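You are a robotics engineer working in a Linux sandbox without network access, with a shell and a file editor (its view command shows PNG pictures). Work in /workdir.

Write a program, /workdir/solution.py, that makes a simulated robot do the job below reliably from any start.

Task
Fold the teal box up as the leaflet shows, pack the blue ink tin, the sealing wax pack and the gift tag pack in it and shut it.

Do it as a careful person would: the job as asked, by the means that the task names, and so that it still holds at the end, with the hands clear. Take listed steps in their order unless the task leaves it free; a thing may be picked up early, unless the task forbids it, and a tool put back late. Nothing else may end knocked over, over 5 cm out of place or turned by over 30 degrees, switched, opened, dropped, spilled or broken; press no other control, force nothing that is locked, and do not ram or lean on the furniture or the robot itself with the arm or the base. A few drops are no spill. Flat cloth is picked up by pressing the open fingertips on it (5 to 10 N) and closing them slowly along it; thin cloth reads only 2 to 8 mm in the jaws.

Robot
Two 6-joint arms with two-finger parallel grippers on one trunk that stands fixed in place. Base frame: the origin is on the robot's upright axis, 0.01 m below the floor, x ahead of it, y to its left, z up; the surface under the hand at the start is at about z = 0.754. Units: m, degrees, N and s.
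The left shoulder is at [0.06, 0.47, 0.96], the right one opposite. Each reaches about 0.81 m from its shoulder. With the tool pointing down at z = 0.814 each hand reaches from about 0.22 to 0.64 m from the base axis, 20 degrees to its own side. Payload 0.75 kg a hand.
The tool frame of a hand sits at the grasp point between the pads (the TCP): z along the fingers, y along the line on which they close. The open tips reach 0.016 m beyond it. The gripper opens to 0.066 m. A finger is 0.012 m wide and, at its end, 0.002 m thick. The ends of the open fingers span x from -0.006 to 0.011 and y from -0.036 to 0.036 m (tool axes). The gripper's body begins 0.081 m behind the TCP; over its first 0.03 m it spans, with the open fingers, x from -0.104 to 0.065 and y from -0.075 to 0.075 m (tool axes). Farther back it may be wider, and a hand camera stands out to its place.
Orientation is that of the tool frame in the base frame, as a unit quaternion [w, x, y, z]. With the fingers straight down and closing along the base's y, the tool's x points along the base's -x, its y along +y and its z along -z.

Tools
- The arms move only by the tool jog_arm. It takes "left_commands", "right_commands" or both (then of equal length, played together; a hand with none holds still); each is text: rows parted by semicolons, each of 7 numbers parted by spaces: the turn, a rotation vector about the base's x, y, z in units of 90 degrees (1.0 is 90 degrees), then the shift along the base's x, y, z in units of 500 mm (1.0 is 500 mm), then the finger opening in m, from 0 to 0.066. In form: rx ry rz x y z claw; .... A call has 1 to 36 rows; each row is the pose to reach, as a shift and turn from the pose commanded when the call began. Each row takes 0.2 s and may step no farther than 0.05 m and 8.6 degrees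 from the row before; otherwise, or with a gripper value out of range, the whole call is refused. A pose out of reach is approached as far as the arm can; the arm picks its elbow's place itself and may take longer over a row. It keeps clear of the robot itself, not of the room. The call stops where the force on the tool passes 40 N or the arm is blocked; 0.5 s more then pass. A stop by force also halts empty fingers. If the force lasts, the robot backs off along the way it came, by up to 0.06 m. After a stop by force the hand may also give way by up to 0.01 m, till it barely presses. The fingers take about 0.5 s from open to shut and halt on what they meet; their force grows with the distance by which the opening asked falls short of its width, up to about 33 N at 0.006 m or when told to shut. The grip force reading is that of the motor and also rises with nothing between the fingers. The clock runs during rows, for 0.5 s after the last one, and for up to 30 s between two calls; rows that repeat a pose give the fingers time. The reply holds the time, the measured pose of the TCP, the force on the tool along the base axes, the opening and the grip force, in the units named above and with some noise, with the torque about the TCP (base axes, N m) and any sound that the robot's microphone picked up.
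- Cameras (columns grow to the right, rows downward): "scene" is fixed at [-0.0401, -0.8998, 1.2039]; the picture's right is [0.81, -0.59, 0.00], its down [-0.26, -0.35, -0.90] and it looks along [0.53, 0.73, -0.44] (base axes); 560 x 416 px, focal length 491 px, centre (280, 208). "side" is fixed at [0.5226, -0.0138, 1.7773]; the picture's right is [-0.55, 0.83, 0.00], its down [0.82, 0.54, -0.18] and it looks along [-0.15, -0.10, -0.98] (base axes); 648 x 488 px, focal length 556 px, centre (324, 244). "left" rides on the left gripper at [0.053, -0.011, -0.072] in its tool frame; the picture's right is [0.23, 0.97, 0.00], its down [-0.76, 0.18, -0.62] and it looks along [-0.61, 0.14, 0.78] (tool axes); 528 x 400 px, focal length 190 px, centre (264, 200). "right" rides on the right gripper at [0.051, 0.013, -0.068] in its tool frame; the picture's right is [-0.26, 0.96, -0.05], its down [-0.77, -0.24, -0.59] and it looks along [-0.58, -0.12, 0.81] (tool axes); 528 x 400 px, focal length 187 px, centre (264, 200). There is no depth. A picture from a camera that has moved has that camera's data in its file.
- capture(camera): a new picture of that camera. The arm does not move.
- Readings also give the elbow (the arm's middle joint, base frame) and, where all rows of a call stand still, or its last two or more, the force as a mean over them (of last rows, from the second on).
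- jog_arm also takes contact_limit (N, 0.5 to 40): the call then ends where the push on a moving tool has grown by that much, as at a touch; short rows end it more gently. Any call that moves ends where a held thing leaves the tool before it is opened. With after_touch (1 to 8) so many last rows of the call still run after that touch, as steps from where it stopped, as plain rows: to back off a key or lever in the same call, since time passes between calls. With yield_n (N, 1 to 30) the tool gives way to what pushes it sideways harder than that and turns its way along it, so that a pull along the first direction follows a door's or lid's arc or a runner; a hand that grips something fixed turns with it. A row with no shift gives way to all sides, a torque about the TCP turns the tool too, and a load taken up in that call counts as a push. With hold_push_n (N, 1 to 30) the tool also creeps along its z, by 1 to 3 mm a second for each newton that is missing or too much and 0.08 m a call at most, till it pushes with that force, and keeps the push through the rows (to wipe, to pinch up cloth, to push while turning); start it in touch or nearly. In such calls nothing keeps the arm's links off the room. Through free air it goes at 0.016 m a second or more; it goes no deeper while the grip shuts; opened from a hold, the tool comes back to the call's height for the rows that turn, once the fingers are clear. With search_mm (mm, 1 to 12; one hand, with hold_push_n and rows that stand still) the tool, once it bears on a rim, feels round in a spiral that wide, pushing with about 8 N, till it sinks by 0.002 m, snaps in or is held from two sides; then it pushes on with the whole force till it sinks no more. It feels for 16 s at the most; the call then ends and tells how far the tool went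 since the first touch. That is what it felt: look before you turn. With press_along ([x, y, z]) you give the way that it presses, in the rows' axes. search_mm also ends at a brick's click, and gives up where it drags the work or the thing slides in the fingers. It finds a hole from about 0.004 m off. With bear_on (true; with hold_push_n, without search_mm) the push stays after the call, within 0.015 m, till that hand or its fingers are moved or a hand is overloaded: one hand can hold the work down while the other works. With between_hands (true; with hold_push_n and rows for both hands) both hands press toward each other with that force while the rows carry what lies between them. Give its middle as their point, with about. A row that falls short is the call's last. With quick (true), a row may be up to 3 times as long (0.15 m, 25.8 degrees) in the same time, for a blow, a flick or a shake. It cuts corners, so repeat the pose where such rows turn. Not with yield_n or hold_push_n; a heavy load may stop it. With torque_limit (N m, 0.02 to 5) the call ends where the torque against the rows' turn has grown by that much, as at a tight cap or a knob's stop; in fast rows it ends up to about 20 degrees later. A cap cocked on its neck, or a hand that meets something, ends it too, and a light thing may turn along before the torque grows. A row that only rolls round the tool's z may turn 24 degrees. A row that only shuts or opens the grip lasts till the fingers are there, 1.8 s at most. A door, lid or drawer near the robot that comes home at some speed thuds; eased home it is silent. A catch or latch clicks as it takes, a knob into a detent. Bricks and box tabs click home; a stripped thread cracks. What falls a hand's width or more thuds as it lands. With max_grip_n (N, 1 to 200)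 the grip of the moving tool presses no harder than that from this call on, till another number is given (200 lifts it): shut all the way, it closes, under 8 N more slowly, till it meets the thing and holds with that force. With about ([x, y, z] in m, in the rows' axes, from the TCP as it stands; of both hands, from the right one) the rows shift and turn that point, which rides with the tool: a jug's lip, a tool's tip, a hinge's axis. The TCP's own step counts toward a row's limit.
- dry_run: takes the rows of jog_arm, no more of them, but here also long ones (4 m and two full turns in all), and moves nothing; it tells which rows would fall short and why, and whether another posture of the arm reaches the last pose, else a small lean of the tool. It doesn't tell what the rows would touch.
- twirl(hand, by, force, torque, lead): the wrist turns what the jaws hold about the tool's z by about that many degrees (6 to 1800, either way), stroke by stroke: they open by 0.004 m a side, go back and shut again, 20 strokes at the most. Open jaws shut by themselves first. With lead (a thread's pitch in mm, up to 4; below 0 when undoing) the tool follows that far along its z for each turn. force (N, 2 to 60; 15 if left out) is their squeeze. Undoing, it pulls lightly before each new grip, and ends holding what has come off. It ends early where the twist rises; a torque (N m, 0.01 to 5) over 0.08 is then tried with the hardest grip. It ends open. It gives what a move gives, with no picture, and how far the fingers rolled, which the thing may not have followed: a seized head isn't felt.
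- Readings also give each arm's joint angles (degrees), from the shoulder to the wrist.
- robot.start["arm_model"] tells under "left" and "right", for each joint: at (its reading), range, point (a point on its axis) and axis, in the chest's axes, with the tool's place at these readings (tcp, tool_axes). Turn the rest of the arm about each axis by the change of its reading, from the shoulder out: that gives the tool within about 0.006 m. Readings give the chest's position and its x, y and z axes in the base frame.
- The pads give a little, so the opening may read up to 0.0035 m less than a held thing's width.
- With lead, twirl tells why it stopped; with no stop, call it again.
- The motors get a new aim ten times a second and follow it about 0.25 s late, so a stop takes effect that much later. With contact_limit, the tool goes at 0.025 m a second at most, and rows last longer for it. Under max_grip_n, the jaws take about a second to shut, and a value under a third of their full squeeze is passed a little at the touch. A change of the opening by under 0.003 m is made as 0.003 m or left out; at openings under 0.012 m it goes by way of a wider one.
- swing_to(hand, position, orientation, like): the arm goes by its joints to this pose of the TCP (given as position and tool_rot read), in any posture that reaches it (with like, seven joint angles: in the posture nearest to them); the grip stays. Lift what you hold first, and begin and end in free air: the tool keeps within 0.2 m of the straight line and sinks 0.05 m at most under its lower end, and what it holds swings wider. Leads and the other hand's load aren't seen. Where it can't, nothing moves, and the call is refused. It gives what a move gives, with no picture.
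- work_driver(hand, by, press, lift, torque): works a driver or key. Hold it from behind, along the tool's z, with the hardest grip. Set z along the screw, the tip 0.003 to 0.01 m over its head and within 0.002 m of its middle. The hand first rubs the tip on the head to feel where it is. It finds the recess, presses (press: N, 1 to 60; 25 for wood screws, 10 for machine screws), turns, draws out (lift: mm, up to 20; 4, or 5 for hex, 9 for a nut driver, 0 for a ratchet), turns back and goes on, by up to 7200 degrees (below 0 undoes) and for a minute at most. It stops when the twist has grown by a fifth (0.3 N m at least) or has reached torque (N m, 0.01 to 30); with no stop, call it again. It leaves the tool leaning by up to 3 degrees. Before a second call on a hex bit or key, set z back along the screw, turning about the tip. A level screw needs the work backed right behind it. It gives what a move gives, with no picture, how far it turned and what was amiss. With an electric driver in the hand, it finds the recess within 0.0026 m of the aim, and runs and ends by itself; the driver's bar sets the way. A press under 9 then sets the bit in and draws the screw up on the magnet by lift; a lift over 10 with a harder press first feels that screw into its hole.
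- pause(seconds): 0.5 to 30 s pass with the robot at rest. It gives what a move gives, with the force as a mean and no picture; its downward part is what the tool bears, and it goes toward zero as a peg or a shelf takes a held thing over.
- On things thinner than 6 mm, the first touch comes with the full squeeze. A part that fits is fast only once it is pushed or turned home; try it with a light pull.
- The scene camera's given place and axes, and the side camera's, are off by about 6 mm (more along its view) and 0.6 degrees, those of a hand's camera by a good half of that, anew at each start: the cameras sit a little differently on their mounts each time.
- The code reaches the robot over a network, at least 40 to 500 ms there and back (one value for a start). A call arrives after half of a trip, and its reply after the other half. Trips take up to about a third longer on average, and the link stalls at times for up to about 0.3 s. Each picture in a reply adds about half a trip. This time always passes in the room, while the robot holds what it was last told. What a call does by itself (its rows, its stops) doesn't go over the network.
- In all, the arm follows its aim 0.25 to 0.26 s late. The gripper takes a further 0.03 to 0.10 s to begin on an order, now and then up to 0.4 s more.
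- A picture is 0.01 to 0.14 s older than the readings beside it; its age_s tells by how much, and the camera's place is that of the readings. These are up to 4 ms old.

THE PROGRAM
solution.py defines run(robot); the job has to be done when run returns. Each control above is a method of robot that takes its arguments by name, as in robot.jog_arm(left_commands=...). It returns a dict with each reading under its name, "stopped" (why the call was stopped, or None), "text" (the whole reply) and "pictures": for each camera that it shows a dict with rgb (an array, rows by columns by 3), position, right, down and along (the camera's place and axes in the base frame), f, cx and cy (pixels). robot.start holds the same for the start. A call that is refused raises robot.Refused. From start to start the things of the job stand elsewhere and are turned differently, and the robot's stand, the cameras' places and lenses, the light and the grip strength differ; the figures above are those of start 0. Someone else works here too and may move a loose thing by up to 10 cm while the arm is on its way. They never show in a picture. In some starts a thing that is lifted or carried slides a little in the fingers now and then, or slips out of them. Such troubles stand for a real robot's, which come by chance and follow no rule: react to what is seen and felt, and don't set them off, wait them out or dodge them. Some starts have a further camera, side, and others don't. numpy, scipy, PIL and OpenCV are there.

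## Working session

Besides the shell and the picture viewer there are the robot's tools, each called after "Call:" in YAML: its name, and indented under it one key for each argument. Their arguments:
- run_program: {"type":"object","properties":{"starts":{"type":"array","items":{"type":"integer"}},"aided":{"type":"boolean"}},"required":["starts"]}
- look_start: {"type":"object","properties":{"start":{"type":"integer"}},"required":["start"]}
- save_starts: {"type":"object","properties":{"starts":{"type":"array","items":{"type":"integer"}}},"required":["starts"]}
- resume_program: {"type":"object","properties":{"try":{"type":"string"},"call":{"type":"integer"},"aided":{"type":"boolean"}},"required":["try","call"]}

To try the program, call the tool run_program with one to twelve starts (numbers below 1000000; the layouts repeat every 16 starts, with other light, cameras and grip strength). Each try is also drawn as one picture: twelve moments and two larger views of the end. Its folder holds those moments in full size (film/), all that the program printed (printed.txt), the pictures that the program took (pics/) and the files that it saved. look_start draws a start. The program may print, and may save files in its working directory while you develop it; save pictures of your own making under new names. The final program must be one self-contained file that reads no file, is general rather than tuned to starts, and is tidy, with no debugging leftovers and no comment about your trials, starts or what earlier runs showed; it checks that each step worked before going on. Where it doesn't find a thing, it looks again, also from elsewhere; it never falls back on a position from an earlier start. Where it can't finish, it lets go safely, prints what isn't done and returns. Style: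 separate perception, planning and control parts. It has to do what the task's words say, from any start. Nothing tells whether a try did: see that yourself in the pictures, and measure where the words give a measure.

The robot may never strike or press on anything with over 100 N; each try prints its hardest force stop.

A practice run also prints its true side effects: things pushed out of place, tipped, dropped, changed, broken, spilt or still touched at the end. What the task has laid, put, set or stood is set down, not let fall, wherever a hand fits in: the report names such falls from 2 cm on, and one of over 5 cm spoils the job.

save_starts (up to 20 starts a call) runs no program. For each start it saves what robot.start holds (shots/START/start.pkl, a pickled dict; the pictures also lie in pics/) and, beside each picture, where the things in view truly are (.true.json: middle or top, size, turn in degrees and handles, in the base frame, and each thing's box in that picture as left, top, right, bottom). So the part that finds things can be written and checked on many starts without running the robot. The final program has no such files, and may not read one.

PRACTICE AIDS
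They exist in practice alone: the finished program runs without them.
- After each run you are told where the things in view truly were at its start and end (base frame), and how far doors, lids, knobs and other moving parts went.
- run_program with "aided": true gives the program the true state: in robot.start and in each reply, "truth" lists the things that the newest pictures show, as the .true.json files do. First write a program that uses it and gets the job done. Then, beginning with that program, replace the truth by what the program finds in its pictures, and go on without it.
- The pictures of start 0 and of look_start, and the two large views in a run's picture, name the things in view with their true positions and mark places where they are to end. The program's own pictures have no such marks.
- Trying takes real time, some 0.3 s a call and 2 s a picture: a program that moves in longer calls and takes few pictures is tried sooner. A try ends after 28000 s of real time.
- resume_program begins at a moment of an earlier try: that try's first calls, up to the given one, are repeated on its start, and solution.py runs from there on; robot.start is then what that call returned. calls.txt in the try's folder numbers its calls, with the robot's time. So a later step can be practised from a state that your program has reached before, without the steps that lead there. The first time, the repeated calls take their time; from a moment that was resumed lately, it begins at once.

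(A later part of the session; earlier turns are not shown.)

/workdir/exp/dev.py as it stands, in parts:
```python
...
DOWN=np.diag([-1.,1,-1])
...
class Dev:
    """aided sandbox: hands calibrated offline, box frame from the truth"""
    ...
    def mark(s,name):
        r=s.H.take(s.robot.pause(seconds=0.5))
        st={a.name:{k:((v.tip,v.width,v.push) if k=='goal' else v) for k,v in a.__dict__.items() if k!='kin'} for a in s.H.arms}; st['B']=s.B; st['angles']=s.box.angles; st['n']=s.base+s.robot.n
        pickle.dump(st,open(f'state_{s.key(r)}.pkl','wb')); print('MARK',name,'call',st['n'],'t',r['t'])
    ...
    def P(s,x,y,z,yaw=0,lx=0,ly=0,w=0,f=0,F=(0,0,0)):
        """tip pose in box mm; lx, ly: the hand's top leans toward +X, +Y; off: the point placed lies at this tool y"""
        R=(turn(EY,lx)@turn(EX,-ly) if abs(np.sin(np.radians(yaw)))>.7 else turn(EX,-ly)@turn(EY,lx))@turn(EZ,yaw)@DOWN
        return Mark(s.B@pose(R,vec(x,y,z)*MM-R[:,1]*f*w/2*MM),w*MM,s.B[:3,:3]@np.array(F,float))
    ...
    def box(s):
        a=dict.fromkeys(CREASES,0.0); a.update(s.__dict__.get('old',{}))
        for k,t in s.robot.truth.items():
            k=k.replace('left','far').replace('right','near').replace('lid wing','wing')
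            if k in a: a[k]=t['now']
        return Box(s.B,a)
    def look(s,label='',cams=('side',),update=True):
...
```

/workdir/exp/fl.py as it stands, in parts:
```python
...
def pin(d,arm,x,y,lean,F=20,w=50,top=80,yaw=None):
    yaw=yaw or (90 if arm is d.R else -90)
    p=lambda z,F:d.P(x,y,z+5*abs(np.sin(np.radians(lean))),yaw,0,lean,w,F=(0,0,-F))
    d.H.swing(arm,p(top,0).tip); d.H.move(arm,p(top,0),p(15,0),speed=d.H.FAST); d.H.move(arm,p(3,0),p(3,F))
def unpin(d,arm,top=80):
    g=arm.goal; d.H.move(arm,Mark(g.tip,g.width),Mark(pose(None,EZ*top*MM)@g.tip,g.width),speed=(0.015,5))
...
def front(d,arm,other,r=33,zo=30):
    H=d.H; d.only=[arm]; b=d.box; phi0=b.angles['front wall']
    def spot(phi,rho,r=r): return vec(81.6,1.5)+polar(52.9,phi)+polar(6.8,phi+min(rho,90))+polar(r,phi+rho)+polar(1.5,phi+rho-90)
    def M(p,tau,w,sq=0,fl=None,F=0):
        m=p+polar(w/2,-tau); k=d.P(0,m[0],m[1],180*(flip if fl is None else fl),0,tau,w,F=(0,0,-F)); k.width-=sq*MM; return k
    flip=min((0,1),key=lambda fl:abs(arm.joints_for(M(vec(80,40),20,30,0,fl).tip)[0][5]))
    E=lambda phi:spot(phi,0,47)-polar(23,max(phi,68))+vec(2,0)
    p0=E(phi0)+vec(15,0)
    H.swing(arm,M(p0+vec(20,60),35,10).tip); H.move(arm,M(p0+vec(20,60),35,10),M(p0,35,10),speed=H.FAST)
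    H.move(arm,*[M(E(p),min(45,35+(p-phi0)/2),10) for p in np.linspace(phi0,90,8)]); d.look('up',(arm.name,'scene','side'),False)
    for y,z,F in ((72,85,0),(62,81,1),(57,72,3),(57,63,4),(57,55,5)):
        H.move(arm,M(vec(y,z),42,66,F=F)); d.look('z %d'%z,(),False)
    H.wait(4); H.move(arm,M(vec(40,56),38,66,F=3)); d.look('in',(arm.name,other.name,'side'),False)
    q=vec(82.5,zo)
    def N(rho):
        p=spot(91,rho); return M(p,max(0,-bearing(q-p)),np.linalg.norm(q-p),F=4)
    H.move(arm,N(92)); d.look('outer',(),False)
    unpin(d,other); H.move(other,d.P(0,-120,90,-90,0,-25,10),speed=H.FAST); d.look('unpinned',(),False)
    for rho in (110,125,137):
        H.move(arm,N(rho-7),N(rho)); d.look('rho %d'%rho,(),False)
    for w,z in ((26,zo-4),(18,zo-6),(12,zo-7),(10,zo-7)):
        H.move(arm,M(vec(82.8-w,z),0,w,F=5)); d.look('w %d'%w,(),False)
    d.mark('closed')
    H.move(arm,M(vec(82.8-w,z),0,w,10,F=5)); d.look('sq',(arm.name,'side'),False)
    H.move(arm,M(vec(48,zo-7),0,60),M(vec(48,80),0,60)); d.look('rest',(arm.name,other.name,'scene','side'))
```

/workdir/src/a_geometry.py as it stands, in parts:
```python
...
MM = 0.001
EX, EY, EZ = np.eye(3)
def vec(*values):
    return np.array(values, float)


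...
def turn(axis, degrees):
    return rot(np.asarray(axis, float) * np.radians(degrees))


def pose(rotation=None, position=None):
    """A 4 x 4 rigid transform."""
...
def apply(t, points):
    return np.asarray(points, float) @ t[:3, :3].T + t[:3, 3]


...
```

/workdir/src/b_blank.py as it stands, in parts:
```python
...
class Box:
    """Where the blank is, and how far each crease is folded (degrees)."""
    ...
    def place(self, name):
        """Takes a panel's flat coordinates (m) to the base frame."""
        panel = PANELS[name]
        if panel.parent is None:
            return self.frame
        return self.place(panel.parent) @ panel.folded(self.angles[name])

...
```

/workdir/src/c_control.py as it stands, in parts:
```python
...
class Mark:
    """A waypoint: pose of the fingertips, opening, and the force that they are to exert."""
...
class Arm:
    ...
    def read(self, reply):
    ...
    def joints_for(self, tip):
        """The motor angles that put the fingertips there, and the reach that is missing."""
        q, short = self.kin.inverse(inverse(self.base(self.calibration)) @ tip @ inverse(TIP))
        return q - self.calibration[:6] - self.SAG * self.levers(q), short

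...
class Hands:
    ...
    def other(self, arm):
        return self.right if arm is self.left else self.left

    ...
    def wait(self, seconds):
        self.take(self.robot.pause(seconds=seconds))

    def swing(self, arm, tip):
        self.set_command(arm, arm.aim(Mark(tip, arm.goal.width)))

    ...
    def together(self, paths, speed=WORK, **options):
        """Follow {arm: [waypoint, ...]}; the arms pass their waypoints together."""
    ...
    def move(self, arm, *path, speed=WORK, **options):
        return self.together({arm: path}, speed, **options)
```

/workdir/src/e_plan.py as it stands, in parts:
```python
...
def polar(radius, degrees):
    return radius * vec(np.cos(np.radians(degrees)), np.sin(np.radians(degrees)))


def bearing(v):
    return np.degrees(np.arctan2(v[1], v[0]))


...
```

Call:
resume_program:
  try: "039_start1"
  call: 458
  aided: true

```text
start 1: the program ran to its end; ended at 784 s after 20 calls; force stops 0; side effects: none; picture: runs/041_start1/film.png
truly, at the start (base frame, m): teal box middle [0.333, -0.059, 0.753], turned -173.0 degrees; blue ink tin middle [0.344, 0.212, 0.765], turned 32.0 degrees; teal box inside top [0.333, -0.061, 0.755], turned -173.0 degrees; sealing wax pack middle [0.328, 0.29, 0.766], turned -6.0 degrees; gift tag pack middle [0.337, 0.364, 0.764], turned 171.0 degrees; teal box front wall middle [0.32, 0.048, 0.753], turned to -0.0 degrees (shut 90.0, open 0.0); teal box wall top middle [0.317, 0.078, 0.753], turned to -0.0 degrees (shut 90.0, open 0.0); teal box left front ear middle [0.44, 0.062, 0.753], turned to -0.0 degrees (shut 90.0, open 0.0); teal box inner wall middle [0.313, 0.107, 0.753], turned to -0.0 degrees (shut 90.0, open 0.0); teal box left side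 middle [0.453, -0.045, 0.753], turned to 0.0 degrees (shut 90.0, open 0.0); teal box right front ear middle [0.201, 0.033, 0.753], turned to -0.0 degrees (shut 90.0, open 0.0); teal box right side middle [0.213, -0.073, 0.753], turned to 0.0 degrees (shut 90.0, open 0.0); teal box back wall middle [0.346, -0.167, 0.753], turned to -0.0 degrees (shut 90.0, open 0.0); teal box left back ear middle [0.465, -0.152, 0.753], turned to 0.0 degrees (shut 90.0, open 0.0); teal box right back ear middle [0.226, -0.18, 0.753], turned to 0.0 degrees (shut 90.0, open 0.0); picking tray middle [0.342, 0.292, 0.758], turned -7.0 degrees
truly, at the end (base frame, m): teal box middle [0.33, -0.122, 0.753], turned 179.0 degrees; blue ink tin middle [0.344, 0.212, 0.765], turned 32.0 degrees; teal box inside top [0.33, -0.123, 0.755], turned 179.0 degrees; sealing wax pack middle [0.328, 0.29, 0.766], turned -6.0 degrees; gift tag pack middle [0.337, 0.364, 0.764], turned 171.0 degrees; teal box wall top middle [0.331, -0.043, 0.807], turned to 74.8 degrees (shut 90.0, open 0.0); teal box inner wall middle [0.331, -0.047, 0.782], turned to 104.2 degrees (shut 90.0, open 0.0); teal box front wall middle [0.331, -0.04, 0.78], turned to 89.7 degrees (shut 90.0, open 0.0); teal box right front ear middle [0.266, -0.043, 0.781], turned to 89.6 degrees (shut 90.0, open 0.0); teal box back wall middle [0.329, -0.23, 0.753], turned to -0.0 degrees (shut 90.0, open 0.0); teal box left back ear middle [0.395, -0.201, 0.781], turned to 88.7 degrees (shut 90.0, open 0.0); teal box right back ear middle [0.264, -0.199, 0.781], turned to 90.8 degrees (shut 90.0, open 0.0); teal box lid middle [0.328, -0.333, 0.753], turned to 0.0 degrees (shut 90.0, open 0.0); teal box left lid wing middle [0.415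, -0.337, 0.774], turned to 97.4 degrees (shut 90.0, open 0.0); teal box left side middle [0.425, -0.123, 0.78], turned to 88.6 degrees (shut 90.0, open 0.0); teal box right side middle [0.235, -0.121, 0.78], turned to 88.5 degrees (shut 90.0, open 0.0)
truly, parts that move: teal box front wall turns from 90 (shut) to 0 (open) degrees: -0 at the start, -0 to 90.2 on the way, 89.7 at the end; teal box wall top turns from 90 (shut) to 0 (open) degrees: -0 at the start, -0 to 74.8 on the way, 74.8 at the end; teal box left front ear turns from 90 (shut) to 0 (open) degrees: -0 at the start, -0 to -0 on the way, -0 at the end; teal box inner wall turns from 90 (shut) to 0 (open) degrees: -0 at the start, -0 to 109 on the way, 104.2 at the end; teal box left side turns from 90 (shut) to 0 (open) degrees: 0 at the start, 0 to 88.6 on the way, 88.6 at the end; teal box right front ear turns from 90 (shut) to 0 (open) degrees: -0 at the start, -0 to 89.9 on the way, 89.6 at the end; teal box right side turns from 90 (shut) to 0 (open) degrees: 0 at the start, 0 to 88.6 on the way, 88.5 at the end; teal box back wall turns from 90 (shut) to 0 (open) degrees: -0 at the start, -0.2 to 1.4 on the way, -0 at the end
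459  LS=88 RS=88 RFE=90 LBE=89 RBE=91 FW=90 WT=70 IW=109 LW=97 | box -0 0 -0.0  | l e -1 0 4 w64 g0 F 2 -3 -3
462 g 8 89.8 69.5 108.7  | box -1 4 -0.1  | l e 0 3 -6 w10 g6 F -1 2 -0
463  down 89.9 69.5 109.0  | box -1 4 0.0  | l e 0 3 -3 w11 g7 F -0 1 11
464  open 87.9 65.4 88.0 FW=88 WT=65 IW=88 | box 2 8 -0.1 tilt 3 | l e 4 -2 5 w29 g2 F 7 -12 -2
465 g 12 89.5 70.7 103.5 FW=90 WT=71 IW=104 | box 2 1 -0.1 tilt 3 | l e 4 -2 5 w12 g10 F 6 -11 -0
466  down 89.8 69.6 107.4 IW=107 | box -0 4 0.2  | l e 1 3 -3 w12 g7 F -2 3 9
467  open 88.1 64.6 90.9 WT=65 IW=91 | box 2 12 -0.3 tilt 3 | l e 3 2 0 w29 g1 F 1 -1 -4
468 g 20 89.8 69.7 107.7 WT=70 IW=108 | box 2 2 -0.1 tilt 4 | l e 3 -0 4 w10 g18 F -0 1 -3
469  down 90.1 73.7 106.5 WT=74 | box -0 4 0.2  | l e 1 4 0 w9 g20 F -2 5 24
470  open 89.7 73.9 105.0 IW=105 | box 4 0 0.0  | l e 4 -1 4 w30 g0 F 3 -6 -3
471 g 200 89.8 74.4 105.9  | box 4 1 -0.0  | l e 4 0 4 w8 g33 F 2 -6 -0
472  down 90.2 74.6 105.7  | box 4 0 0.2  | l e 4 -0 18 w8 g33 F -4 8 35
473  open 89.7 74.8 104.2  | box 5 -3 -0.5  | l e 5 -1 4 w30 g0 F 5 -11 -3
477 rest  | box 5 -3 -0.5  | l e 3 1 0 w30 g0 F -0 -2 -3
MARK front call 478 t 783.8
```

```bash
cd /workdir && cat > exp/e17.py <<'E'
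def run(robot):
    d=Dev(robot); H=d.H; R=d.R; L=d.L; P=d.P; d.only=[L]
    d.look()
    M=lambda z,F=0,x=0:P(x,77,z,-90,0,0,40,F=(0,0,-F))
    H.swing(L,M(85).tip); H.move(L,M(85),M(60)); d.look('over',('left','side'),False)
    for F in (3,6,10,15,20): H.move(L,M(57,F)); d.look('F %d'%F,(),False)
    H.wait(5)
    H.move(L,M(57),M(100)); d.look('rest',('left','scene','side')); d.mark('front')
E
./mk e17
```

```text
(no output)
```

Call:
resume_program:
  try: "041_start1"
  call: 478
  aided: true

```text
start 1: the program ran to its end; ended at 803 s after 16 calls; force stops 0; side effects: none; picture: runs/042_start1/film.png
truly, at the start (base frame, m): teal box middle [0.333, -0.059, 0.753], turned -173.0 degrees; blue ink tin middle [0.344, 0.212, 0.765], turned 32.0 degrees; teal box inside top [0.333, -0.061, 0.755], turned -173.0 degrees; sealing wax pack middle [0.328, 0.29, 0.766], turned -6.0 degrees; gift tag pack middle [0.337, 0.364, 0.764], turned 171.0 degrees; teal box front wall middle [0.32, 0.048, 0.753], turned to -0.0 degrees (shut 90.0, open 0.0); teal box wall top middle [0.317, 0.078, 0.753], turned to -0.0 degrees (shut 90.0, open 0.0); teal box left front ear middle [0.44, 0.062, 0.753], turned to -0.0 degrees (shut 90.0, open 0.0); teal box inner wall middle [0.313, 0.107, 0.753], turned to -0.0 degrees (shut 90.0, open 0.0); teal box left side middle [0.453, -0.045, 0.753], turned to 0.0 degrees (shut 90.0, open 0.0); teal box right front ear middle [0.201, 0.033, 0.753], turned to -0.0 degrees (shut 90.0, open 0.0); teal box right side middle [0.213, -0.073, 0.753], turned to 0.0 degrees (shut 90.0, open 0.0); teal box back wall middle [0.346, -0.167, 0.753], turned to -0.0 degrees (shut 90.0, open 0.0); teal box left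 back ear middle [0.465, -0.152, 0.753], turned to 0.0 degrees (shut 90.0, open 0.0); teal box right back ear middle [0.226, -0.18, 0.753], turned to 0.0 degrees (shut 90.0, open 0.0); picking tray middle [0.342, 0.292, 0.758], turned -7.0 degrees
truly, at the end (base frame, m): teal box middle [0.33, -0.122, 0.753], turned 179.0 degrees; blue ink tin middle [0.344, 0.212, 0.765], turned 32.0 degrees; teal box inside top [0.33, -0.123, 0.755], turned 179.0 degrees; sealing wax pack middle [0.328, 0.29, 0.766], turned -6.0 degrees; gift tag pack middle [0.337, 0.364, 0.764], turned 171.0 degrees; teal box wall top middle [0.331, -0.043, 0.806], turned to 88.1 degrees (shut 90.0, open 0.0); teal box inner wall middle [0.331, -0.047, 0.78], turned to 91.2 degrees (shut 90.0, open 0.0); teal box front wall middle [0.331, -0.04, 0.78], turned to 89.5 degrees (shut 90.0, open 0.0); teal box back wall middle [0.329, -0.23, 0.753], turned to -0.0 degrees (shut 90.0, open 0.0); teal box left back ear middle [0.394, -0.201, 0.78], turned to 88.7 degrees (shut 90.0, open 0.0); teal box right back ear middle [0.264, -0.199, 0.78], turned to 90.8 degrees (shut 90.0, open 0.0); teal box lid middle [0.328, -0.333, 0.753], turned to 0.0 degrees (shut 90.0, open 0.0); teal box left lid wing middle [0.415, -0.337, 0.774], turned to 97.4 degrees (shut 90.0, open 0.0); teal box left side middle [0.424, -0.123, 0.78], turned to 89.1 degrees (shut 90.0, open 0.0); teal box right side middle [0.236, -0.121, 0.78], turned to 89.1 degrees (shut 90.0, open 0.0); teal box right lid wing middle [0.24, -0.335, 0.774], turned to 94.7 degrees (shut 90.0, open 0.0)
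truly, parts that move: teal box front wall turns from 90 (shut) to 0 (open) degrees: -0 at the start, -0 to 90.4 on the way, 89.5 at the end; teal box wall top turns from 90 (shut) to 0 (open) degrees: -0 at the start, -0 to 88.1 on the way, 88.1 at the end; teal box left front ear turns from 90 (shut) to 0 (open) degrees: -0 at the start, -0 to -0 on the way, -0 at the end; teal box inner wall turns from 90 (shut) to 0 (open) degrees: -0 at the start, -0 to 109 on the way, 91.2 at the end; teal box left side turns from 90 (shut) to 0 (open) degrees: 0 at the start, 0 to 89.1 on the way, 89.1 at the end; teal box right front ear turns from 90 (shut) to 0 (open) degrees: -0 at the start, -0 to 90.7 on the way, 89.6 at the end; teal box right side turns from 90 (shut) to 0 (open) degrees: 0 at the start, 0 to 89.1 on the way, 89.1 at the end; teal box back wall turns from 90 (shut) to 0 (open) degrees: -0 at the start, -0.2 to 1.4 on the way, -0 at the end
479  LS=89 RS=88 RFE=90 LBE=89 RBE=91 FW=90 WT=75 IW=104 LW=97 | box 0 0 0.0  | l e 3 1 0 w30 g0 F 1 -1 -3
483 over  | box 0 0 0.0  | l e 1 0 -1 w40 g0 F 1 0 1
484 F 3 WT=80 IW=99 | box 0 0 0.0  | l e 0 0 -0 w40 g0 F -4 9 7
485 F 6  | box 0 0 0.0  | l e 0 0 -0 w40 g0 F 1 0 11 heard: click, click
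486 F 10  | box 0 0 0.0  | l e 0 -0 -0 w40 g0 F -1 4 15
487 F 15  | box 0 0 0.0  | l e 0 -0 -0 w40 g0 F 5 -6 19
488 F 20 WT=85 IW=95 | box 0 0 0.0  | l e 0 0 -1 w40 g0 F 0 3 21
493 rest WT=88 IW=91 | box 0 0 0.0  | l e -0 -0 0 w40 g0 F 1 -1 -3
MARK front call 494 t 803.2
```

```bash
cd /workdir
python3 - <<'E'
s=open('exp/fl.py').read()
a=s.index("    H.wait(4); H.move(arm,M(vec(40,56)")
s=s[:a]+'''    H.wait(2); H.move(arm,M(vec(33,56),38,66,F=2)); d.look('in',(arm.name,other.name,'side'),False)
    q=vec(82.5,17)
    def N(rho):
        p=spot(91,rho,40); return M(p,max(4,-bearing(q-p)),np.linalg.norm(q-p),F=3)
    H.move(arm,N(92)); d.look('outer',(),False)
    unpin(d,other); H.move(other,d.P(0,-120,90,-90,0,-25,10),speed=H.FAST); d.look('unpinned',(),False)
    for rho in (110,125,140,152):
        H.move(arm,N(rho-7),N(rho)); d.look('rho %d'%rho,(),False)
    def G(w,tau,F=0,z=14): return d.P(0,78.2,z,180*flip,0,tau,w,F=(0,0,-F))
    def say(l):
        a=d.box.angles; d.look(l+' %.1f %.1f %.1f'%(a['front wall'],a['wall top'],a['inner wall']),(),False)
    H.move(arm,G(10,4),G(0,4)); say('sq'); d.mark('closed')
    for k in range(3):
        H.move(arm,G(0,-6,6),G(0,-6,6),G(0,-6,6),speed=(0.004,1.5)); say('tilt')
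        H.move(arm,G(15,-3,0),G(15,4,0)); say('open')
        H.move(arm,G(0,4)); say('sq')
    H.move(arm,M(vec(48,14),0,60),M(vec(48,80),0,60)); d.look('rest',(arm.name,other.name,'scene','side'))
'''
open('exp/fl.py','w').write(s)
E
./mk e16
```

```text
(no output)
```

Call:
resume_program:
  try: "036_start1"
  call: 411
  aided: true

```text
start 1: the program ran to its end; ended at 749 s after 42 calls; force stops 0; side effects: none; picture: runs/043_start1/film.png
truly, at the start (base frame, m): teal box middle [0.333, -0.059, 0.753], turned -173.0 degrees; blue ink tin middle [0.344, 0.212, 0.765], turned 32.0 degrees; teal box inside top [0.333, -0.061, 0.755], turned -173.0 degrees; sealing wax pack middle [0.328, 0.29, 0.766], turned -6.0 degrees; gift tag pack middle [0.337, 0.364, 0.764], turned 171.0 degrees; teal box front wall middle [0.32, 0.048, 0.753], turned to -0.0 degrees (shut 90.0, open 0.0); teal box wall top middle [0.317, 0.078, 0.753], turned to -0.0 degrees (shut 90.0, open 0.0); teal box left front ear middle [0.44, 0.062, 0.753], turned to -0.0 degrees (shut 90.0, open 0.0); teal box inner wall middle [0.313, 0.107, 0.753], turned to -0.0 degrees (shut 90.0, open 0.0); teal box left side middle [0.453, -0.045, 0.753], turned to 0.0 degrees (shut 90.0, open 0.0); teal box right front ear middle [0.201, 0.033, 0.753], turned to -0.0 degrees (shut 90.0, open 0.0); teal box right side middle [0.213, -0.073, 0.753], turned to 0.0 degrees (shut 90.0, open 0.0); teal box back wall middle [0.346, -0.167, 0.753], turned to -0.0 degrees (shut 90.0, open 0.0); teal box left back ear middle [0.465, -0.152, 0.753], turned to 0.0 degrees (shut 90.0, open 0.0); teal box right back ear middle [0.226, -0.18, 0.753], turned to 0.0 degrees (shut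 90.0, open 0.0); picking tray middle [0.342, 0.292, 0.758], turned -7.0 degrees
truly, at the end (base frame, m): teal box middle [0.333, -0.116, 0.753], turned -180.0 degrees; blue ink tin middle [0.344, 0.212, 0.765], turned 32.0 degrees; teal box inside top [0.333, -0.117, 0.755], turned -180.0 degrees; sealing wax pack middle [0.328, 0.29, 0.766], turned -6.0 degrees; gift tag pack middle [0.337, 0.364, 0.764], turned 171.0 degrees; teal box wall top middle [0.332, -0.037, 0.807], turned to 80.4 degrees (shut 90.0, open 0.0); teal box inner wall middle [0.332, -0.041, 0.781], turned to 98.7 degrees (shut 90.0, open 0.0); teal box front wall middle [0.332, -0.034, 0.78], turned to 89.5 degrees (shut 90.0, open 0.0); teal box right front ear middle [0.267, -0.038, 0.78], turned to 89.6 degrees (shut 90.0, open 0.0); teal box back wall middle [0.333, -0.224, 0.753], turned to -0.0 degrees (shut 90.0, open 0.0); teal box left back ear middle [0.398, -0.194, 0.78], turned to 89.1 degrees (shut 90.0, open 0.0); teal box right back ear middle [0.268, -0.194, 0.78], turned to 91.3 degrees (shut 90.0, open 0.0); teal box lid middle [0.334, -0.327, 0.753], turned to -0.0 degrees (shut 90.0, open 0.0); teal box left side middle [0.427, -0.115, 0.78], turned to 88.9 degrees (shut 90.0, open 0.0); teal box left lid wing middle [0.421, -0.33, 0.774], turned to 97.4 degrees (shut 90.0, open 0.0); teal box right side middle [0.238, -0.116, 0.78], turned to 88.9 degrees (shut 90.0, open 0.0)
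truly, parts that move: teal box front wall turns from 90 (shut) to 0 (open) degrees: -0 at the start, -0 to 93.2 on the way, 89.5 at the end; teal box wall top turns from 90 (shut) to 0 (open) degrees: -0 at the start, -0 to 92.8 on the way, 80.4 at the end; teal box left front ear turns from 90 (shut) to 0 (open) degrees: -0 at the start, -0 to 118.1 on the way, 89.6 at the end; teal box inner wall turns from 90 (shut) to 0 (open) degrees: -0 at the start, -0 to 108 on the way, 98.7 at the end; teal box left side turns from 90 (shut) to 0 (open) degrees: 0 at the start, 0 to 89.8 on the way, 88.9 at the end; teal box right front ear turns from 90 (shut) to 0 (open) degrees: -0 at the start, -0 to 108.6 on the way, 89.6 at the end; teal box right side turns from 90 (shut) to 0 (open) degrees: 0 at the start, 0 to 89.7 on the way, 88.9 at the end; teal box back wall turns from 90 (shut) to 0 (open) degrees: -0 at the start, -2 to 0.1 on the way, -0 at the end
412  LS=85 RS=81 LFE=86 RFE=86 LBE=90 RBE=92 FW=21 | box 0 0 -0.0  | l e -0 1 -2 w50 g0 F 4 -5 -3 | r e -4 -2 0 w9 g0 F -4 -3 27
418 up LFE=89 RFE=88 FW=85 WT=6 IW=5 | box -0 -0 0.0  | l e 4 1 0 w10 g0 F -3 6 2
419 z 85 LFE=93 RFE=92 FW=91 WT=10 IW=9 | box -0 -0 0.0  | l e 3 -0 2 w66 g0 F 0 3 3
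420 z 81 LFE=118 RFE=103 WT=17 IW=12 | box -0 -0 0.0  | l e 7 4 -0 w65 g0 F -4 10 5
421 z 72 LS=82 RFE=109 FW=93 WT=33 | box -0 -0 0.0  | l e 7 1 3 w66 g2 F -3 7 7
422 z 63 LFE=106 RFE=103 WT=49 | box -0 -0 0.0  | l e 6 -0 5 w66 g1 F -1 2 9
423 z 55 LFE=103 WT=57 IW=15 | box -0 -0 0.0  | l e 6 -2 9 w66 g1 F -1 5 14
428 in LS=84 RS=84 LFE=106 RFE=106 WT=62 IW=21 | box -0 -0 0.0  | l e 10 3 6 w66 g1 F -3 10 8
429 outer IW=24 | box -0 -0 0.0  | l e 10 2 6 w61 g1 F -1 8 8
431 unpinned FW=92 WT=64 | box -0 -0 0.0  | l e 9 2 4 w61 g1 F -0 7 6
432 rho 110 LS=86 RS=86 IW=32 | box -0 -7 0.4  | l e 9 -3 12 w53 g1 F -1 7 11
434 rho 125 LFE=102 RFE=103 WT=57 IW=50 | box -0 -6 0.4  | l e 9 -6 15 w44 g2 F -2 6 12 stopped in row 3 (left hand): the held thing left the tool; the commanded pose is now the measured onet: 721.5
435 rho 140 LS=89 RS=89 LFE=89 RFE=89 FW=88 WT=86 IW=54 | box -5 -2 0.7  | l e 1 -2 1 w36 g1 F -3 7 4
436 rho 152 WT=93 IW=61 | box -6 -3 0.4  | l e 0 -2 1 w27 g2 F -5 9 4
437 sq 88.9 91.0 71.3 WT=91 IW=71 | box -7 2 0.0  | l e -0 -4 4 w20 g32 F 3 -8 -1
MARK closed call 438 t 727.1
439 tilt 90.4 72.2 108.0 FW=90 WT=72 IW=108 | box -6 0 -0.3  | l e 1 0 2 w9 g33 F -4 9 9
440 open 89.7 74.3 104.6 WT=74 IW=105 | box -6 2 -0.3  | l e 0 3 0 w16 g0 F 6 -11 -3
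441 sq 89.7 77.3 103.0 WT=77 IW=103 BW=-2 | box -6 4 0.0 tilt 2 | l e -0 4 -0 w8 g32 F 4 -9 -1
442 tilt 90.4 80.2 100.2 WT=80 IW=100 BW=0 | box -5 2 -0.3  | l e 1 2 -1 w9 g33 F -3 11 6 heard: click, click
443 open 89.6 79.5 99.6  | box -5 3 -0.3  | l e 0 2 1 w15 g0 F 6 -12 -3
444 sq 89.6 80.3 100.1 BW=-2 | box -6 3 -0.3 tilt 2 | l e -0 3 -0 w8 g33 F 4 -8 0
445 tilt 90.4 81.0 99.5 BW=0 | box -4 2 -0.3  | l e 2 3 -0 w9 g33 F -2 6 8
446 open 89.5 80.2 98.9  | box -4 4 -0.1  | l e 1 3 0 w15 g0 F 5 -11 -3
447 sq 89.6 80.8 99.6 BW=-2 | box -4 4 0.0 tilt 2 | l e -0 3 -0 w8 g33 F 4 -7 -0
452 rest BW=-0 LW=97 | box -4 4 0.0  | l e 0 2 1 w60 g0 F 1 -1 -4
MARK front call 453 t 749.2
```

```bash
cd /workdir
cat >> exp/fl.py <<'E'
def liftlid(d,arm,ang=50):
    H=d.H; d.only=[arm]; b0=d.box
    def M(a,w,up=0,fl=None):
        b=Box(d.B,b0.angles); b.angles['back wall']=a
        p=apply(b.place('lid flap'),vec(0,-288.2-22-up,1.5)*MM)
        return Mark(pose(d.B[:3,:3]@turn(EX,-a)@turn(EZ,180*(flip if fl is None else fl))@DOWN,p),w*MM)
    flip=min((0,1),key=lambda fl:abs(arm.joints_for(M(20,0,0,fl).tip)[0][5]))
    H.swing(arm,M(0,30,50).tip); H.move(arm,M(0,30,50),M(0,30),speed=H.FAST); H.move(arm,M(0,0))
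    H.move(arm,*[M(a,0) for a in np.linspace(0,ang,8)],speed=(.015,5)); d.look('lid up',(arm.name,'scene','side'),False)
    H.move(arm,*[M(a,0) for a in np.linspace(ang,ang*.5,4)],M(ang*.5,30),M(ang*.5,30,50),speed=(.015,5)); d.look('rest')
def shut(d,arm,other,u=100):
    H=d.H; d.only=[arm,other]; b0=d.box; P=d.P
    def M(a,r,lean,off=0,F=0,u=u):
        b=Box(pose(),b0.angles); b.angles['back wall']=a; b.angles['lid']=r
        p=apply(b.place('lid'),vec(0,-135.2-u,-off-3)*MM)*1000
        return P(*p,-90,0,-lean,50,F=(0,0,-F))
    a0=b0.angles['back wall']
    H.swing(arm,M(a0,0,60,25,u=190).tip)
    H.move(arm,M(a0,0,60,25,u=150),*[M(a,0,60,np.interp(a,[20,55],[12,0]),u=140) for a in np.linspace(a0,91,8)],speed=(.012,5)); d.look('up',(arm.name,'scene','side'),False)
    for r in (15,30,45): H.move(arm,M(91,r,60-r*.5,u=140)); d.look('r %d'%r,(),False)
    return M
E
cat > exp/e17.py <<'E'
def run(robot):
    d=Dev(robot); H=d.H; R=d.R; L=d.L; P=d.P; d.only=[L]
    d.look(); H.swing(R,P(0,-250,120,0).tip)
    pin(d,L,0,10,20,F=12); liftlid(d,R); unpin(d,L)
    G=lambda z,w,F=0:P(0,78.2,z,0,0,0,w,F=(0,0,-F))
    H.swing(L,G(85,30).tip); H.move(L,G(85,30),G(35,30),G(35,0),G(35,0,4)); d.mark('held')
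    H.move(R,Mark(pose(None,vec(0,-.08,.05))@R.tip,.05))
    M=shut(d,R,L); d.mark('half')
E
./mk e17
```

```text
(no output)
```

```bash
cd /workdir && python3 - <<'E'
s=open('exp/fl.py').read()
a=s.index("def shut(")
s=s[:a]+'''def lidspot(a,r,u): return vec(-81.6,1.5)+polar(53.6,180-a)+polar(u,180-a-r)+polar(1.5,270-a-r)
def LM(d,p,lean,F=0):
    p=p-polar(5,lean); return d.P(0,p[0],p[1],-90,0,-lean,50,F=(0,0,-F))
def shut(d,arm,other):
    H=d.H; d.only=[arm,other]; a0=d.box.angles['back wall']
    E=lambda a:lidspot(a,0,153)-polar(22,180-max(a,57))
    H.swing(arm,LM(d,E(a0)+vec(-30,100),50).tip)
    H.move(arm,LM(d,E(a0)+vec(-15,0),50),*[LM(d,E(a),50) for a in np.linspace(a0,90,8)],speed=(.012,5)); d.look('up',(arm.name,'scene','side'),False)
    for r in (15,30,45): H.move(arm,LM(d,lidspot(91,r,131),50-r*.3)); d.look('r %d'%r,(),False)
'''
open('exp/fl.py','w').write(s)
E
cat > exp/e17.py <<'E'
def run(robot):
    d=Dev(robot); H=d.H; R=d.R; L=d.L; P=d.P; d.only=[L]
    d.look(); H.swing(R,P(0,-250,120,0).tip)
    pin(d,L,0,10,20,F=12); liftlid(d,R,55); unpin(d,L)
    G=lambda z,w,F=0:P(0,78.2,z,0,0,0,w,F=(0,0,-F))
    T=lambda y,z:P(0,y,z,-90,0,40,50)
    H.swing(L,T(110,90).tip); H.move(L,T(100,35),T(88,35)); d.mark('held')
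    H.move(R,Mark(pose(None,vec(0,-.08,.05))@R.tip,.05))
    shut(d,R,L); d.mark('half')
    H.move(R,LM(d,lidspot(91,60,120),32)); d.look('60',(),False)
    H.move(R,LM(d,lidspot(91,68,110),30)); d.look('68',('left','scene'),False)
    H.move(L,T(100,35),T(100,85),T(80,85),T(62,82)); d.look('tuck',('left','scene'),False); d.mark('tuck')
    H.together({L:[T(68,66)],R:[LM(d,lidspot(91,77,110),30)]}); d.look('77',('left','scene'),False)
    H.move(L,T(100,80),T(160,110)); 
    for r,F in ((83,0),(90,0),(90,5),(90,12)): H.move(R,LM(d,lidspot(91,r,110),30,F)); d.look('r %d'%r,(),False)
    H.move(R,LM(d,lidspot(91,90,110),30),LM(d,lidspot(91,30,130),40)); d.look('end',('left','right','scene','side')); d.mark('end')
E
./mk e17
```

```text
(no output)
```

Call:
resume_program:
  try: "042_start1"
  call: 494
  aided: true

```text
start 1: the program ran to its end; ended at 882 s after 53 calls; force stops 2, the hardest at 40 N; side effects: order box flap is still touched; picture: runs/044_start1/film.png
truly, at the start (base frame, m): teal box middle [0.333, -0.059, 0.753], turned -173.0 degrees; blue ink tin middle [0.344, 0.212, 0.765], turned 32.0 degrees; teal box inside top [0.333, -0.061, 0.755], turned -173.0 degrees; sealing wax pack middle [0.328, 0.29, 0.766], turned -6.0 degrees; gift tag pack middle [0.337, 0.364, 0.764], turned 171.0 degrees; teal box front wall middle [0.32, 0.048, 0.753], turned to -0.0 degrees (shut 90.0, open 0.0); teal box wall top middle [0.317, 0.078, 0.753], turned to -0.0 degrees (shut 90.0, open 0.0); teal box left front ear middle [0.44, 0.062, 0.753], turned to -0.0 degrees (shut 90.0, open 0.0); teal box inner wall middle [0.313, 0.107, 0.753], turned to -0.0 degrees (shut 90.0, open 0.0); teal box left side middle [0.453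, -0.045, 0.753], turned to 0.0 degrees (shut 90.0, open 0.0); teal box right front ear middle [0.201, 0.033, 0.753], turned to -0.0 degrees (shut 90.0, open 0.0); teal box right side middle [0.213, -0.073, 0.753], turned to 0.0 degrees (shut 90.0, open 0.0); teal box back wall middle [0.346, -0.167, 0.753], turned to -0.0 degrees (shut 90.0, open 0.0); teal box left back ear middle [0.465, -0.152, 0.753], turned to 0.0 degrees (shut 90.0, open 0.0); teal box right back ear middle [0.226, -0.18, 0.753], turned to 0.0 degrees (shut 90.0, open 0.0); picking tray middle [0.342, 0.292, 0.758], turned -7.0 degrees
truly, at the end (base frame, m): teal box middle [0.337, 0.071, 0.753], turned 179.0 degrees; blue ink tin middle [0.344, 0.212, 0.765], turned 32.0 degrees; teal box inside top [0.337, 0.069, 0.755], turned 179.0 degrees; sealing wax pack middle [0.328, 0.291, 0.766], turned -6.0 degrees; gift tag pack middle [0.337, 0.364, 0.764], turned 171.0 degrees; teal box lid flap middle [0.334, -0.146, 0.908], turned to 92.8 degrees (shut 90.0, open 0.0); teal box lid middle [0.334, -0.106, 0.841], turned to 0.1 degrees (shut 90.0, open 0.0); teal box wall top middle [0.338, 0.15, 0.806], turned to 87.7 degrees (shut 90.0, open 0.0); teal box inner wall middle [0.338, 0.146, 0.78], turned to 91.5 degrees (shut 90.0, open 0.0); teal box left side middle [0.431, 0.07, 0.78], turned to 89.1 degrees (shut 90.0, open 0.0); teal box left back ear middle [0.401, -0.009, 0.78], turned to 87.7 degrees (shut 90.0, open 0.0); teal box right lid wing middle [0.247, -0.093, 0.858], turned to 94.6 degrees (shut 90.0, open 0.0); teal box right side middle [0.243, 0.073, 0.78], turned to 89.1 degrees (shut 90.0, open 0.0); teal box right back ear middle [0.271, -0.006, 0.78], turned to 90.5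 degrees (shut 90.0, open 0.0); teal box back wall middle [0.335, -0.03, 0.771], turned to 42.5 degrees (shut 90.0, open 0.0); teal box left lid wing middle [0.421, -0.096, 0.858], turned to 97.3 degrees (shut 90.0, open 0.0)
truly, parts that move: teal box front wall turns from 90 (shut) to 0 (open) degrees: -0 at the start, -0 to 90.5 on the way, 89.5 at the end; teal box wall top turns from 90 (shut) to 0 (open) degrees: -0 at the start, -0 to 88.1 on the way, 87.7 at the end; teal box left front ear turns from 90 (shut) to 0 (open) degrees: -0 at the start, -0 to -0 on the way, -0 at the end; teal box inner wall turns from 90 (shut) to 0 (open) degrees: -0 at the start, -0 to 104.2 on the way, 91.5 at the end; teal box left side turns from 90 (shut) to 0 (open) degrees: 0 at the start, 0 to 89.1 on the way, 89.1 at the end; teal box right front ear turns from 90 (shut) to 0 (open) degrees: -0 at the start, -0 to 90.7 on the way, 89.6 at the end; teal box right side turns from 90 (shut) to 0 (open) degrees: 0 at the start, 0 to 89.1 on the way, 89.1 at the end; teal box back wall turns from 90 (shut) to 0 (open) degrees: -0 at the start, -0 to 91.3 on the way, 42.5 at the end
495  LS=89 RS=89 RFE=90 LBE=89 RBE=91 FW=90 WT=88 IW=91 LW=97 | box 0 0 0.0  | l e -0 -1 2 w40 g0 F 0 -0 -3
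506 lid up BW=46 LID=13 FL=86 | box 1 -1 0.4  | r e -1 1 -0 w2 g33 F -5 -5 -0
508 rest BW=12 LID=-2 FL=90 | box 1 -1 0.4  | r e -0 -0 -0 w30 g0 F 1 -1 -3
MARK held call 512 t 830.7
519 up BW=25 LID=2 RW=95 | box -1 -8 -0.5 tilt 48 | r e 1 -1 1 w48 g0 F -4 -3 -1 | l e -0 -0 -3 w50 g0 F -3 5 2
520 r 15 BW=53 | box -1 -5 -0.5 tilt 50 | r e 4 -1 4 w48 g0 F -3 -4 1 | l e 0 0 -4 w50 g0 F -2 5 -0
521 r 30 BW=90 | box -1 -5 -0.7 tilt 52 | r e 4 -1 3 w48 g0 F -3 -5 2 | l e 0 0 -4 w50 g0 F -2 5 0
522 r 45 LBE=106 RBE=106 | box 7 11 -0.1 tilt 59 | r e 12 -0 23 w49 g2 F -6 -15 21 | l e 7 12 -18 w50 g0 F 1 8 -8
MARK half call 523 t 852.5
525 60 LBE=91 RBE=93 BW=83 | box 8 21 0.5 tilt 67 | r e 2 0 2 w49 g0 F 1 0 -3 | l e 7 15 -23 w50 g0 F -1 1 1 stopped in row 5 (right hand): the force on the tool passed its limit at 40 N (the readings are from after the stop); the commande
529 68  | box 8 23 0.5 tilt 71 | r e 1 0 2 w49 g0 F 0 -0 -2 | l e 7 16 -23 w50 g0 F -0 1 0 stopped in row 8 (right hand): the force on the tool passed its limit at 40 N (the readings are from after the stop); the commande
532 tuck BW=58 LID=-1 | box 8 60 -4.6 tilt 58 | r e 2 1 8 w48 g0 F -1 -1 -0 | l e 9 19 -20 w50 g0 F -4 8 2
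MARK tuck call 533 t 864.1
536 77 LBE=88 RBE=90 BW=62 LID=2 FL=93 | box 5 160 -0.7 tilt 9 | r e -1 -2 -1 w48 g0 F -3 -3 2 | l e 8 18 -22 w50 g0 F 0 -2 2
538 r 83 BW=63 | box 5 193 -0.5  | r e 1 -2 -2 w48 g0 F -0 -2 3 | l e 7 18 -20 w50 g0 F 4 -5 -4
539 r 90  | box 5 194 -0.7  | r e 1 -1 -0 w48 g0 F 1 0 3 | l e 7 18 -20 w50 g0 F 4 -5 -3
540 r 90 BW=61 | box 5 194 -0.7  | r e -1 -3 -6 w48 g0 F 1 0 1 | l e 7 18 -20 w50 g0 F 3 -6 -2
541 r 90 BW=59 | box 5 194 -0.7  | r e -6 -8 -14 w48 g0 F 1 -0 2 | l e 7 18 -20 w50 g0 F 4 -6 -3
546 end BW=42 LID=0 | box 5 193 -0.6  | r e -0 -1 -0 w48 g0 F 4 4 -2 | l e 7 18 -20 w50 g0 F 4 -4 -1
MARK end call 547 t 882.0
```

```bash
cd /workdir
cat >> exp/fl.py <<'E'
def hold(d,arm,s=-1):
    T=lambda z,w,F=0:d.P(s*94.5,45+max(0,z-60),z,-90,0,42,w,F=(0,0,-F))
    d.H.swing(arm,T(100,30).tip); d.H.move(arm,T(100,30),T(65,30),T(32,30),T(32,0),T(32,0,8)); return T
E
sed -i 's/p=apply(b.place(.lid flap.),vec(0,-288.2-22-up,1.5)\*MM)/p=apply(b.place("lid flap"),vec(0,-288.2-22-up,1.5-min(a,4))*MM)/' exp/fl.py
cat > exp/e17.py <<'E'
def run(robot):
    d=Dev(robot); H=d.H; R=d.R; L=d.L; P=d.P; d.only=[L]
    d.look(); H.swing(R,P(0,-250,120,0).tip)
    G=hold(d,L,1); d.look(); liftlid(d,R,58); d.mark('held')
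    T=lambda y,z:P(0,y,z,-90,0,40,50)
    H.move(R,Mark(pose(None,vec(0,-.08,.05))@R.tip,.05))
    shut(d,R,L); d.mark('half')
    H.move(R,LM(d,lidspot(91,62,115),32)); d.look('62',('left','scene'),False)
    H.move(L,G(32,0),G(32,20),G(60,20),G(130,20))
    H.move(R,LM(d,lidspot(91,68,110),30)); d.look('68',('left','scene'),False)
    H.move(L,T(100,85),T(80,85),T(66,82)); d.look('tuck',('left','scene'),False); d.mark('tuck')
    H.together({L:[T(70,68)],R:[LM(d,lidspot(91,78,110),30)]}); d.look('78',('left','scene'),False)
    H.move(L,T(100,80),T(160,110)); 
    for r,F in ((83,0),(90,0),(90,5),(90,12)): H.move(R,LM(d,lidspot(90,r,110),30,F)); d.look('r %d'%r,(),False)
    H.move(R,LM(d,lidspot(91,90,110),30),LM(d,lidspot(91,30,130),40)); d.look('end',('left','right','scene','side')); d.mark('end')
E
./mk e17
```

```text
(no output)
```

Call:
resume_program:
  try: "042_start1"
  call: 494
  aided: true

```text
start 1: the program ran to its end; ended at 880 s after 50 calls; force stops 0; side effects: order box lid is still touched; picture: runs/045_start1/film.png
truly, at the start (base frame, m): teal box middle [0.333, -0.059, 0.753], turned -173.0 degrees; blue ink tin middle [0.344, 0.212, 0.765], turned 32.0 degrees; teal box inside top [0.333, -0.061, 0.755], turned -173.0 degrees; sealing wax pack middle [0.328, 0.29, 0.766], turned -6.0 degrees; gift tag pack middle [0.337, 0.364, 0.764], turned 171.0 degrees; teal box front wall middle [0.32, 0.048, 0.753], turned to -0.0 degrees (shut 90.0, open 0.0); teal box wall top middle [0.317, 0.078, 0.753], turned to -0.0 degrees (shut 90.0, open 0.0); teal box left front ear middle [0.44, 0.062, 0.753], turned to -0.0 degrees (shut 90.0, open 0.0); teal box inner wall middle [0.313, 0.107, 0.753], turned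 to -0.0 degrees (shut 90.0, open 0.0); teal box left side middle [0.453, -0.045, 0.753], turned to 0.0 degrees (shut 90.0, open 0.0); teal box right front ear middle [0.201, 0.033, 0.753], turned to -0.0 degrees (shut 90.0, open 0.0); teal box right side middle [0.213, -0.073, 0.753], turned to 0.0 degrees (shut 90.0, open 0.0); teal box back wall middle [0.346, -0.167, 0.753], turned to -0.0 degrees (shut 90.0, open 0.0); teal box left back ear middle [0.465, -0.152, 0.753], turned to 0.0 degrees (shut 90.0, open 0.0); teal box right back ear middle [0.226, -0.18, 0.753], turned to 0.0 degrees (shut 90.0, open 0.0); picking tray middle [0.342, 0.292, 0.758], turned -7.0 degrees
truly, at the end (base frame, m): teal box middle [0.32, -0.135, 0.753], turned 179.0 degrees; blue ink tin middle [0.344, 0.212, 0.765], turned 32.0 degrees; sealing wax pack middle [0.328, 0.29, 0.766], turned -6.0 degrees; gift tag pack middle [0.337, 0.364, 0.764], turned 171.0 degrees; teal box lid flap middle [0.321, -0.114, 0.934], turned to 15.8 degrees (shut 90.0, open 0.0); teal box lid middle [0.32, -0.181, 0.863], turned to 55.7 degrees (shut 90.0, open 0.0); teal box left lid wing middle [0.407, -0.165, 0.853], turned to 97.4 degrees (shut 90.0, open 0.0); teal box wall top middle [0.322, -0.056, 0.806], turned to 88.2 degrees (shut 90.0, open 0.0); teal box front wall middle [0.322, -0.053, 0.78], turned to 89.5 degrees (shut 90.0, open 0.0); teal box inner wall middle [0.322, -0.06, 0.78], turned to 91.0 degrees (shut 90.0, open 0.0); teal box back wall middle [0.319, -0.223, 0.779], turned to 74.3 degrees (shut 90.0, open 0.0); teal box left back ear middle [0.384, -0.214, 0.78], turned to 89.4 degrees (shut 90.0, open 0.0); teal box left side middle [0.414, -0.136, 0.78], turned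 to 90.1 degrees (shut 90.0, open 0.0); teal box right back ear middle [0.254, -0.212, 0.78], turned to 88.5 degrees (shut 90.0, open 0.0); teal box right side middle [0.226, -0.133, 0.78], turned to 89.2 degrees (shut 90.0, open 0.0); picking tray middle [0.342, 0.292, 0.758], turned -7.0 degrees
truly, parts that move: teal box front wall turns from 90 (shut) to 0 (open) degrees: -0 at the start, -0 to 89.5 on the way, 89.5 at the end; teal box wall top turns from 90 (shut) to 0 (open) degrees: -0 at the start, -0 to 88.2 on the way, 88.2 at the end; teal box left front ear turns from 90 (shut) to 0 (open) degrees: -0 at the start, -0 to -0 on the way, -0 at the end; teal box inner wall turns from 90 (shut) to 0 (open) degrees: -0 at the start, -0 to 91.2 on the way, 91 at the end; teal box left side turns from 90 (shut) to 0 (open) degrees: 0 at the start, 0 to 90.3 on the way, 90.1 at the end; teal box right front ear turns from 90 (shut) to 0 (open) degrees: -0 at the start, -0 to -0 on the way, -0 at the end; teal box right side turns from 90 (shut) to 0 (open) degrees: 0 at the start, 0 to 89.2 on the way, 89.2 at the end; teal box back wall turns from 90 (shut) to 0 (open) degrees: -0 at the start, -0 to 90.5 on the way, 74.3 at the end
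495  LS=89 RS=89 LBE=89 RBE=91 FW=90 WT=88 IW=91 LW=97 RW=95 | box 0 0 0.0  | l e -0 -1 2 w40 g0 F 0 -0 -3
499  FL=92 | box 1 0 -0.2  | l e 0 -3 6 w2 g33 F 1 -1 13
506 lid up BW=51 LID=10 FL=86 | box -1 -0 -0.1  | r e -1 3 -2 w2 g33 F -4 -4 -3
508 rest BW=14 LID=-1 FL=88 | box -1 -0 -0.1  | r e 0 -1 -0 w30 g0 F 1 -1 -4
MARK held call 509 t 828.0
515 up BW=83 LID=9 | box 0 0 -0.1  | r e 2 -1 2 w48 g0 F -3 -2 0 | l e -0 -4 5 w2 g33 F -1 -0 14
516 r 15 BW=90 LID=15 | box 0 0 -0.1  | r e 2 -2 1 w48 g0 F -3 -5 0 | l e -0 -4 5 w2 g33 F -0 1 13
517 r 30 LID=30 | box 0 0 -0.1  | r e 3 -1 1 w48 g0 F -4 -5 1 | l e -0 -4 5 w2 g32 F 0 1 14
518 r 45 LID=45 | box -0 0 -0.2  | r e 3 -1 1 w49 g0 F -3 -5 1 | l e -0 -4 5 w2 g33 F -1 -0 14
MARK half call 519 t 848.5
522 62 LBE=90 LID=53 FL=86 | box 2 5 -1.4  | r e 5 3 20 w50 g3 F -10 -18 24 | l e 3 -1 5 w2 g33 F 1 4 13
526 68 LID=66 FL=32 | box -0 11 -1.4  | r e 2 2 3 w48 g0 F -3 -4 3 | l e -1 0 0 w20 g0 F 6 -6 -2
529 tuck LID=72 FL=68 | box -10 -17 0.0  | r e 2 1 2 w48 g0 F -2 -4 1 | l e 2 1 -1 w51 g0 F -5 7 2
MARK tuck call 530 t 863.8
533 78 LID=82 FL=50 | box -10 -17 -0.2  | r e 2 1 0 w48 g0 F -3 -5 4 | l e -1 -0 -1 w51 g0 F 0 -2 2
535 r 83 LID=85 FL=46 | box -9 -17 -0.3  | r e 2 1 2 w48 g0 F 2 1 4 | l e -0 1 -0 w51 g0 F 4 -4 -4
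536 r 90 LID=88 FL=4 | box -8 -15 -0.6  | r e 3 2 7 w49 g0 F -0 -4 12 | l e -0 1 -0 w51 g0 F 3 -5 -3
537 r 90 FL=2 | box -8 -15 -0.4  | r e 3 2 7 w49 g0 F 1 -4 19 | l e -0 1 -0 w51 g0 F 3 -4 -3
538 r 90 FL=-5 | box -8 -15 -0.4  | r e 3 2 7 w48 g0 F -0 -2 21 | l e -0 1 -0 w51 g0 F 4 -4 -4
543 end RBE=88 BW=74 LID=56 FL=16 | box -10 -13 0.0  | r e 0 -0 -0 w48 g0 F 4 4 -2 | l e -0 1 -0 w51 g0 F 4 -4 -3
MARK end call 544 t 879.8
```

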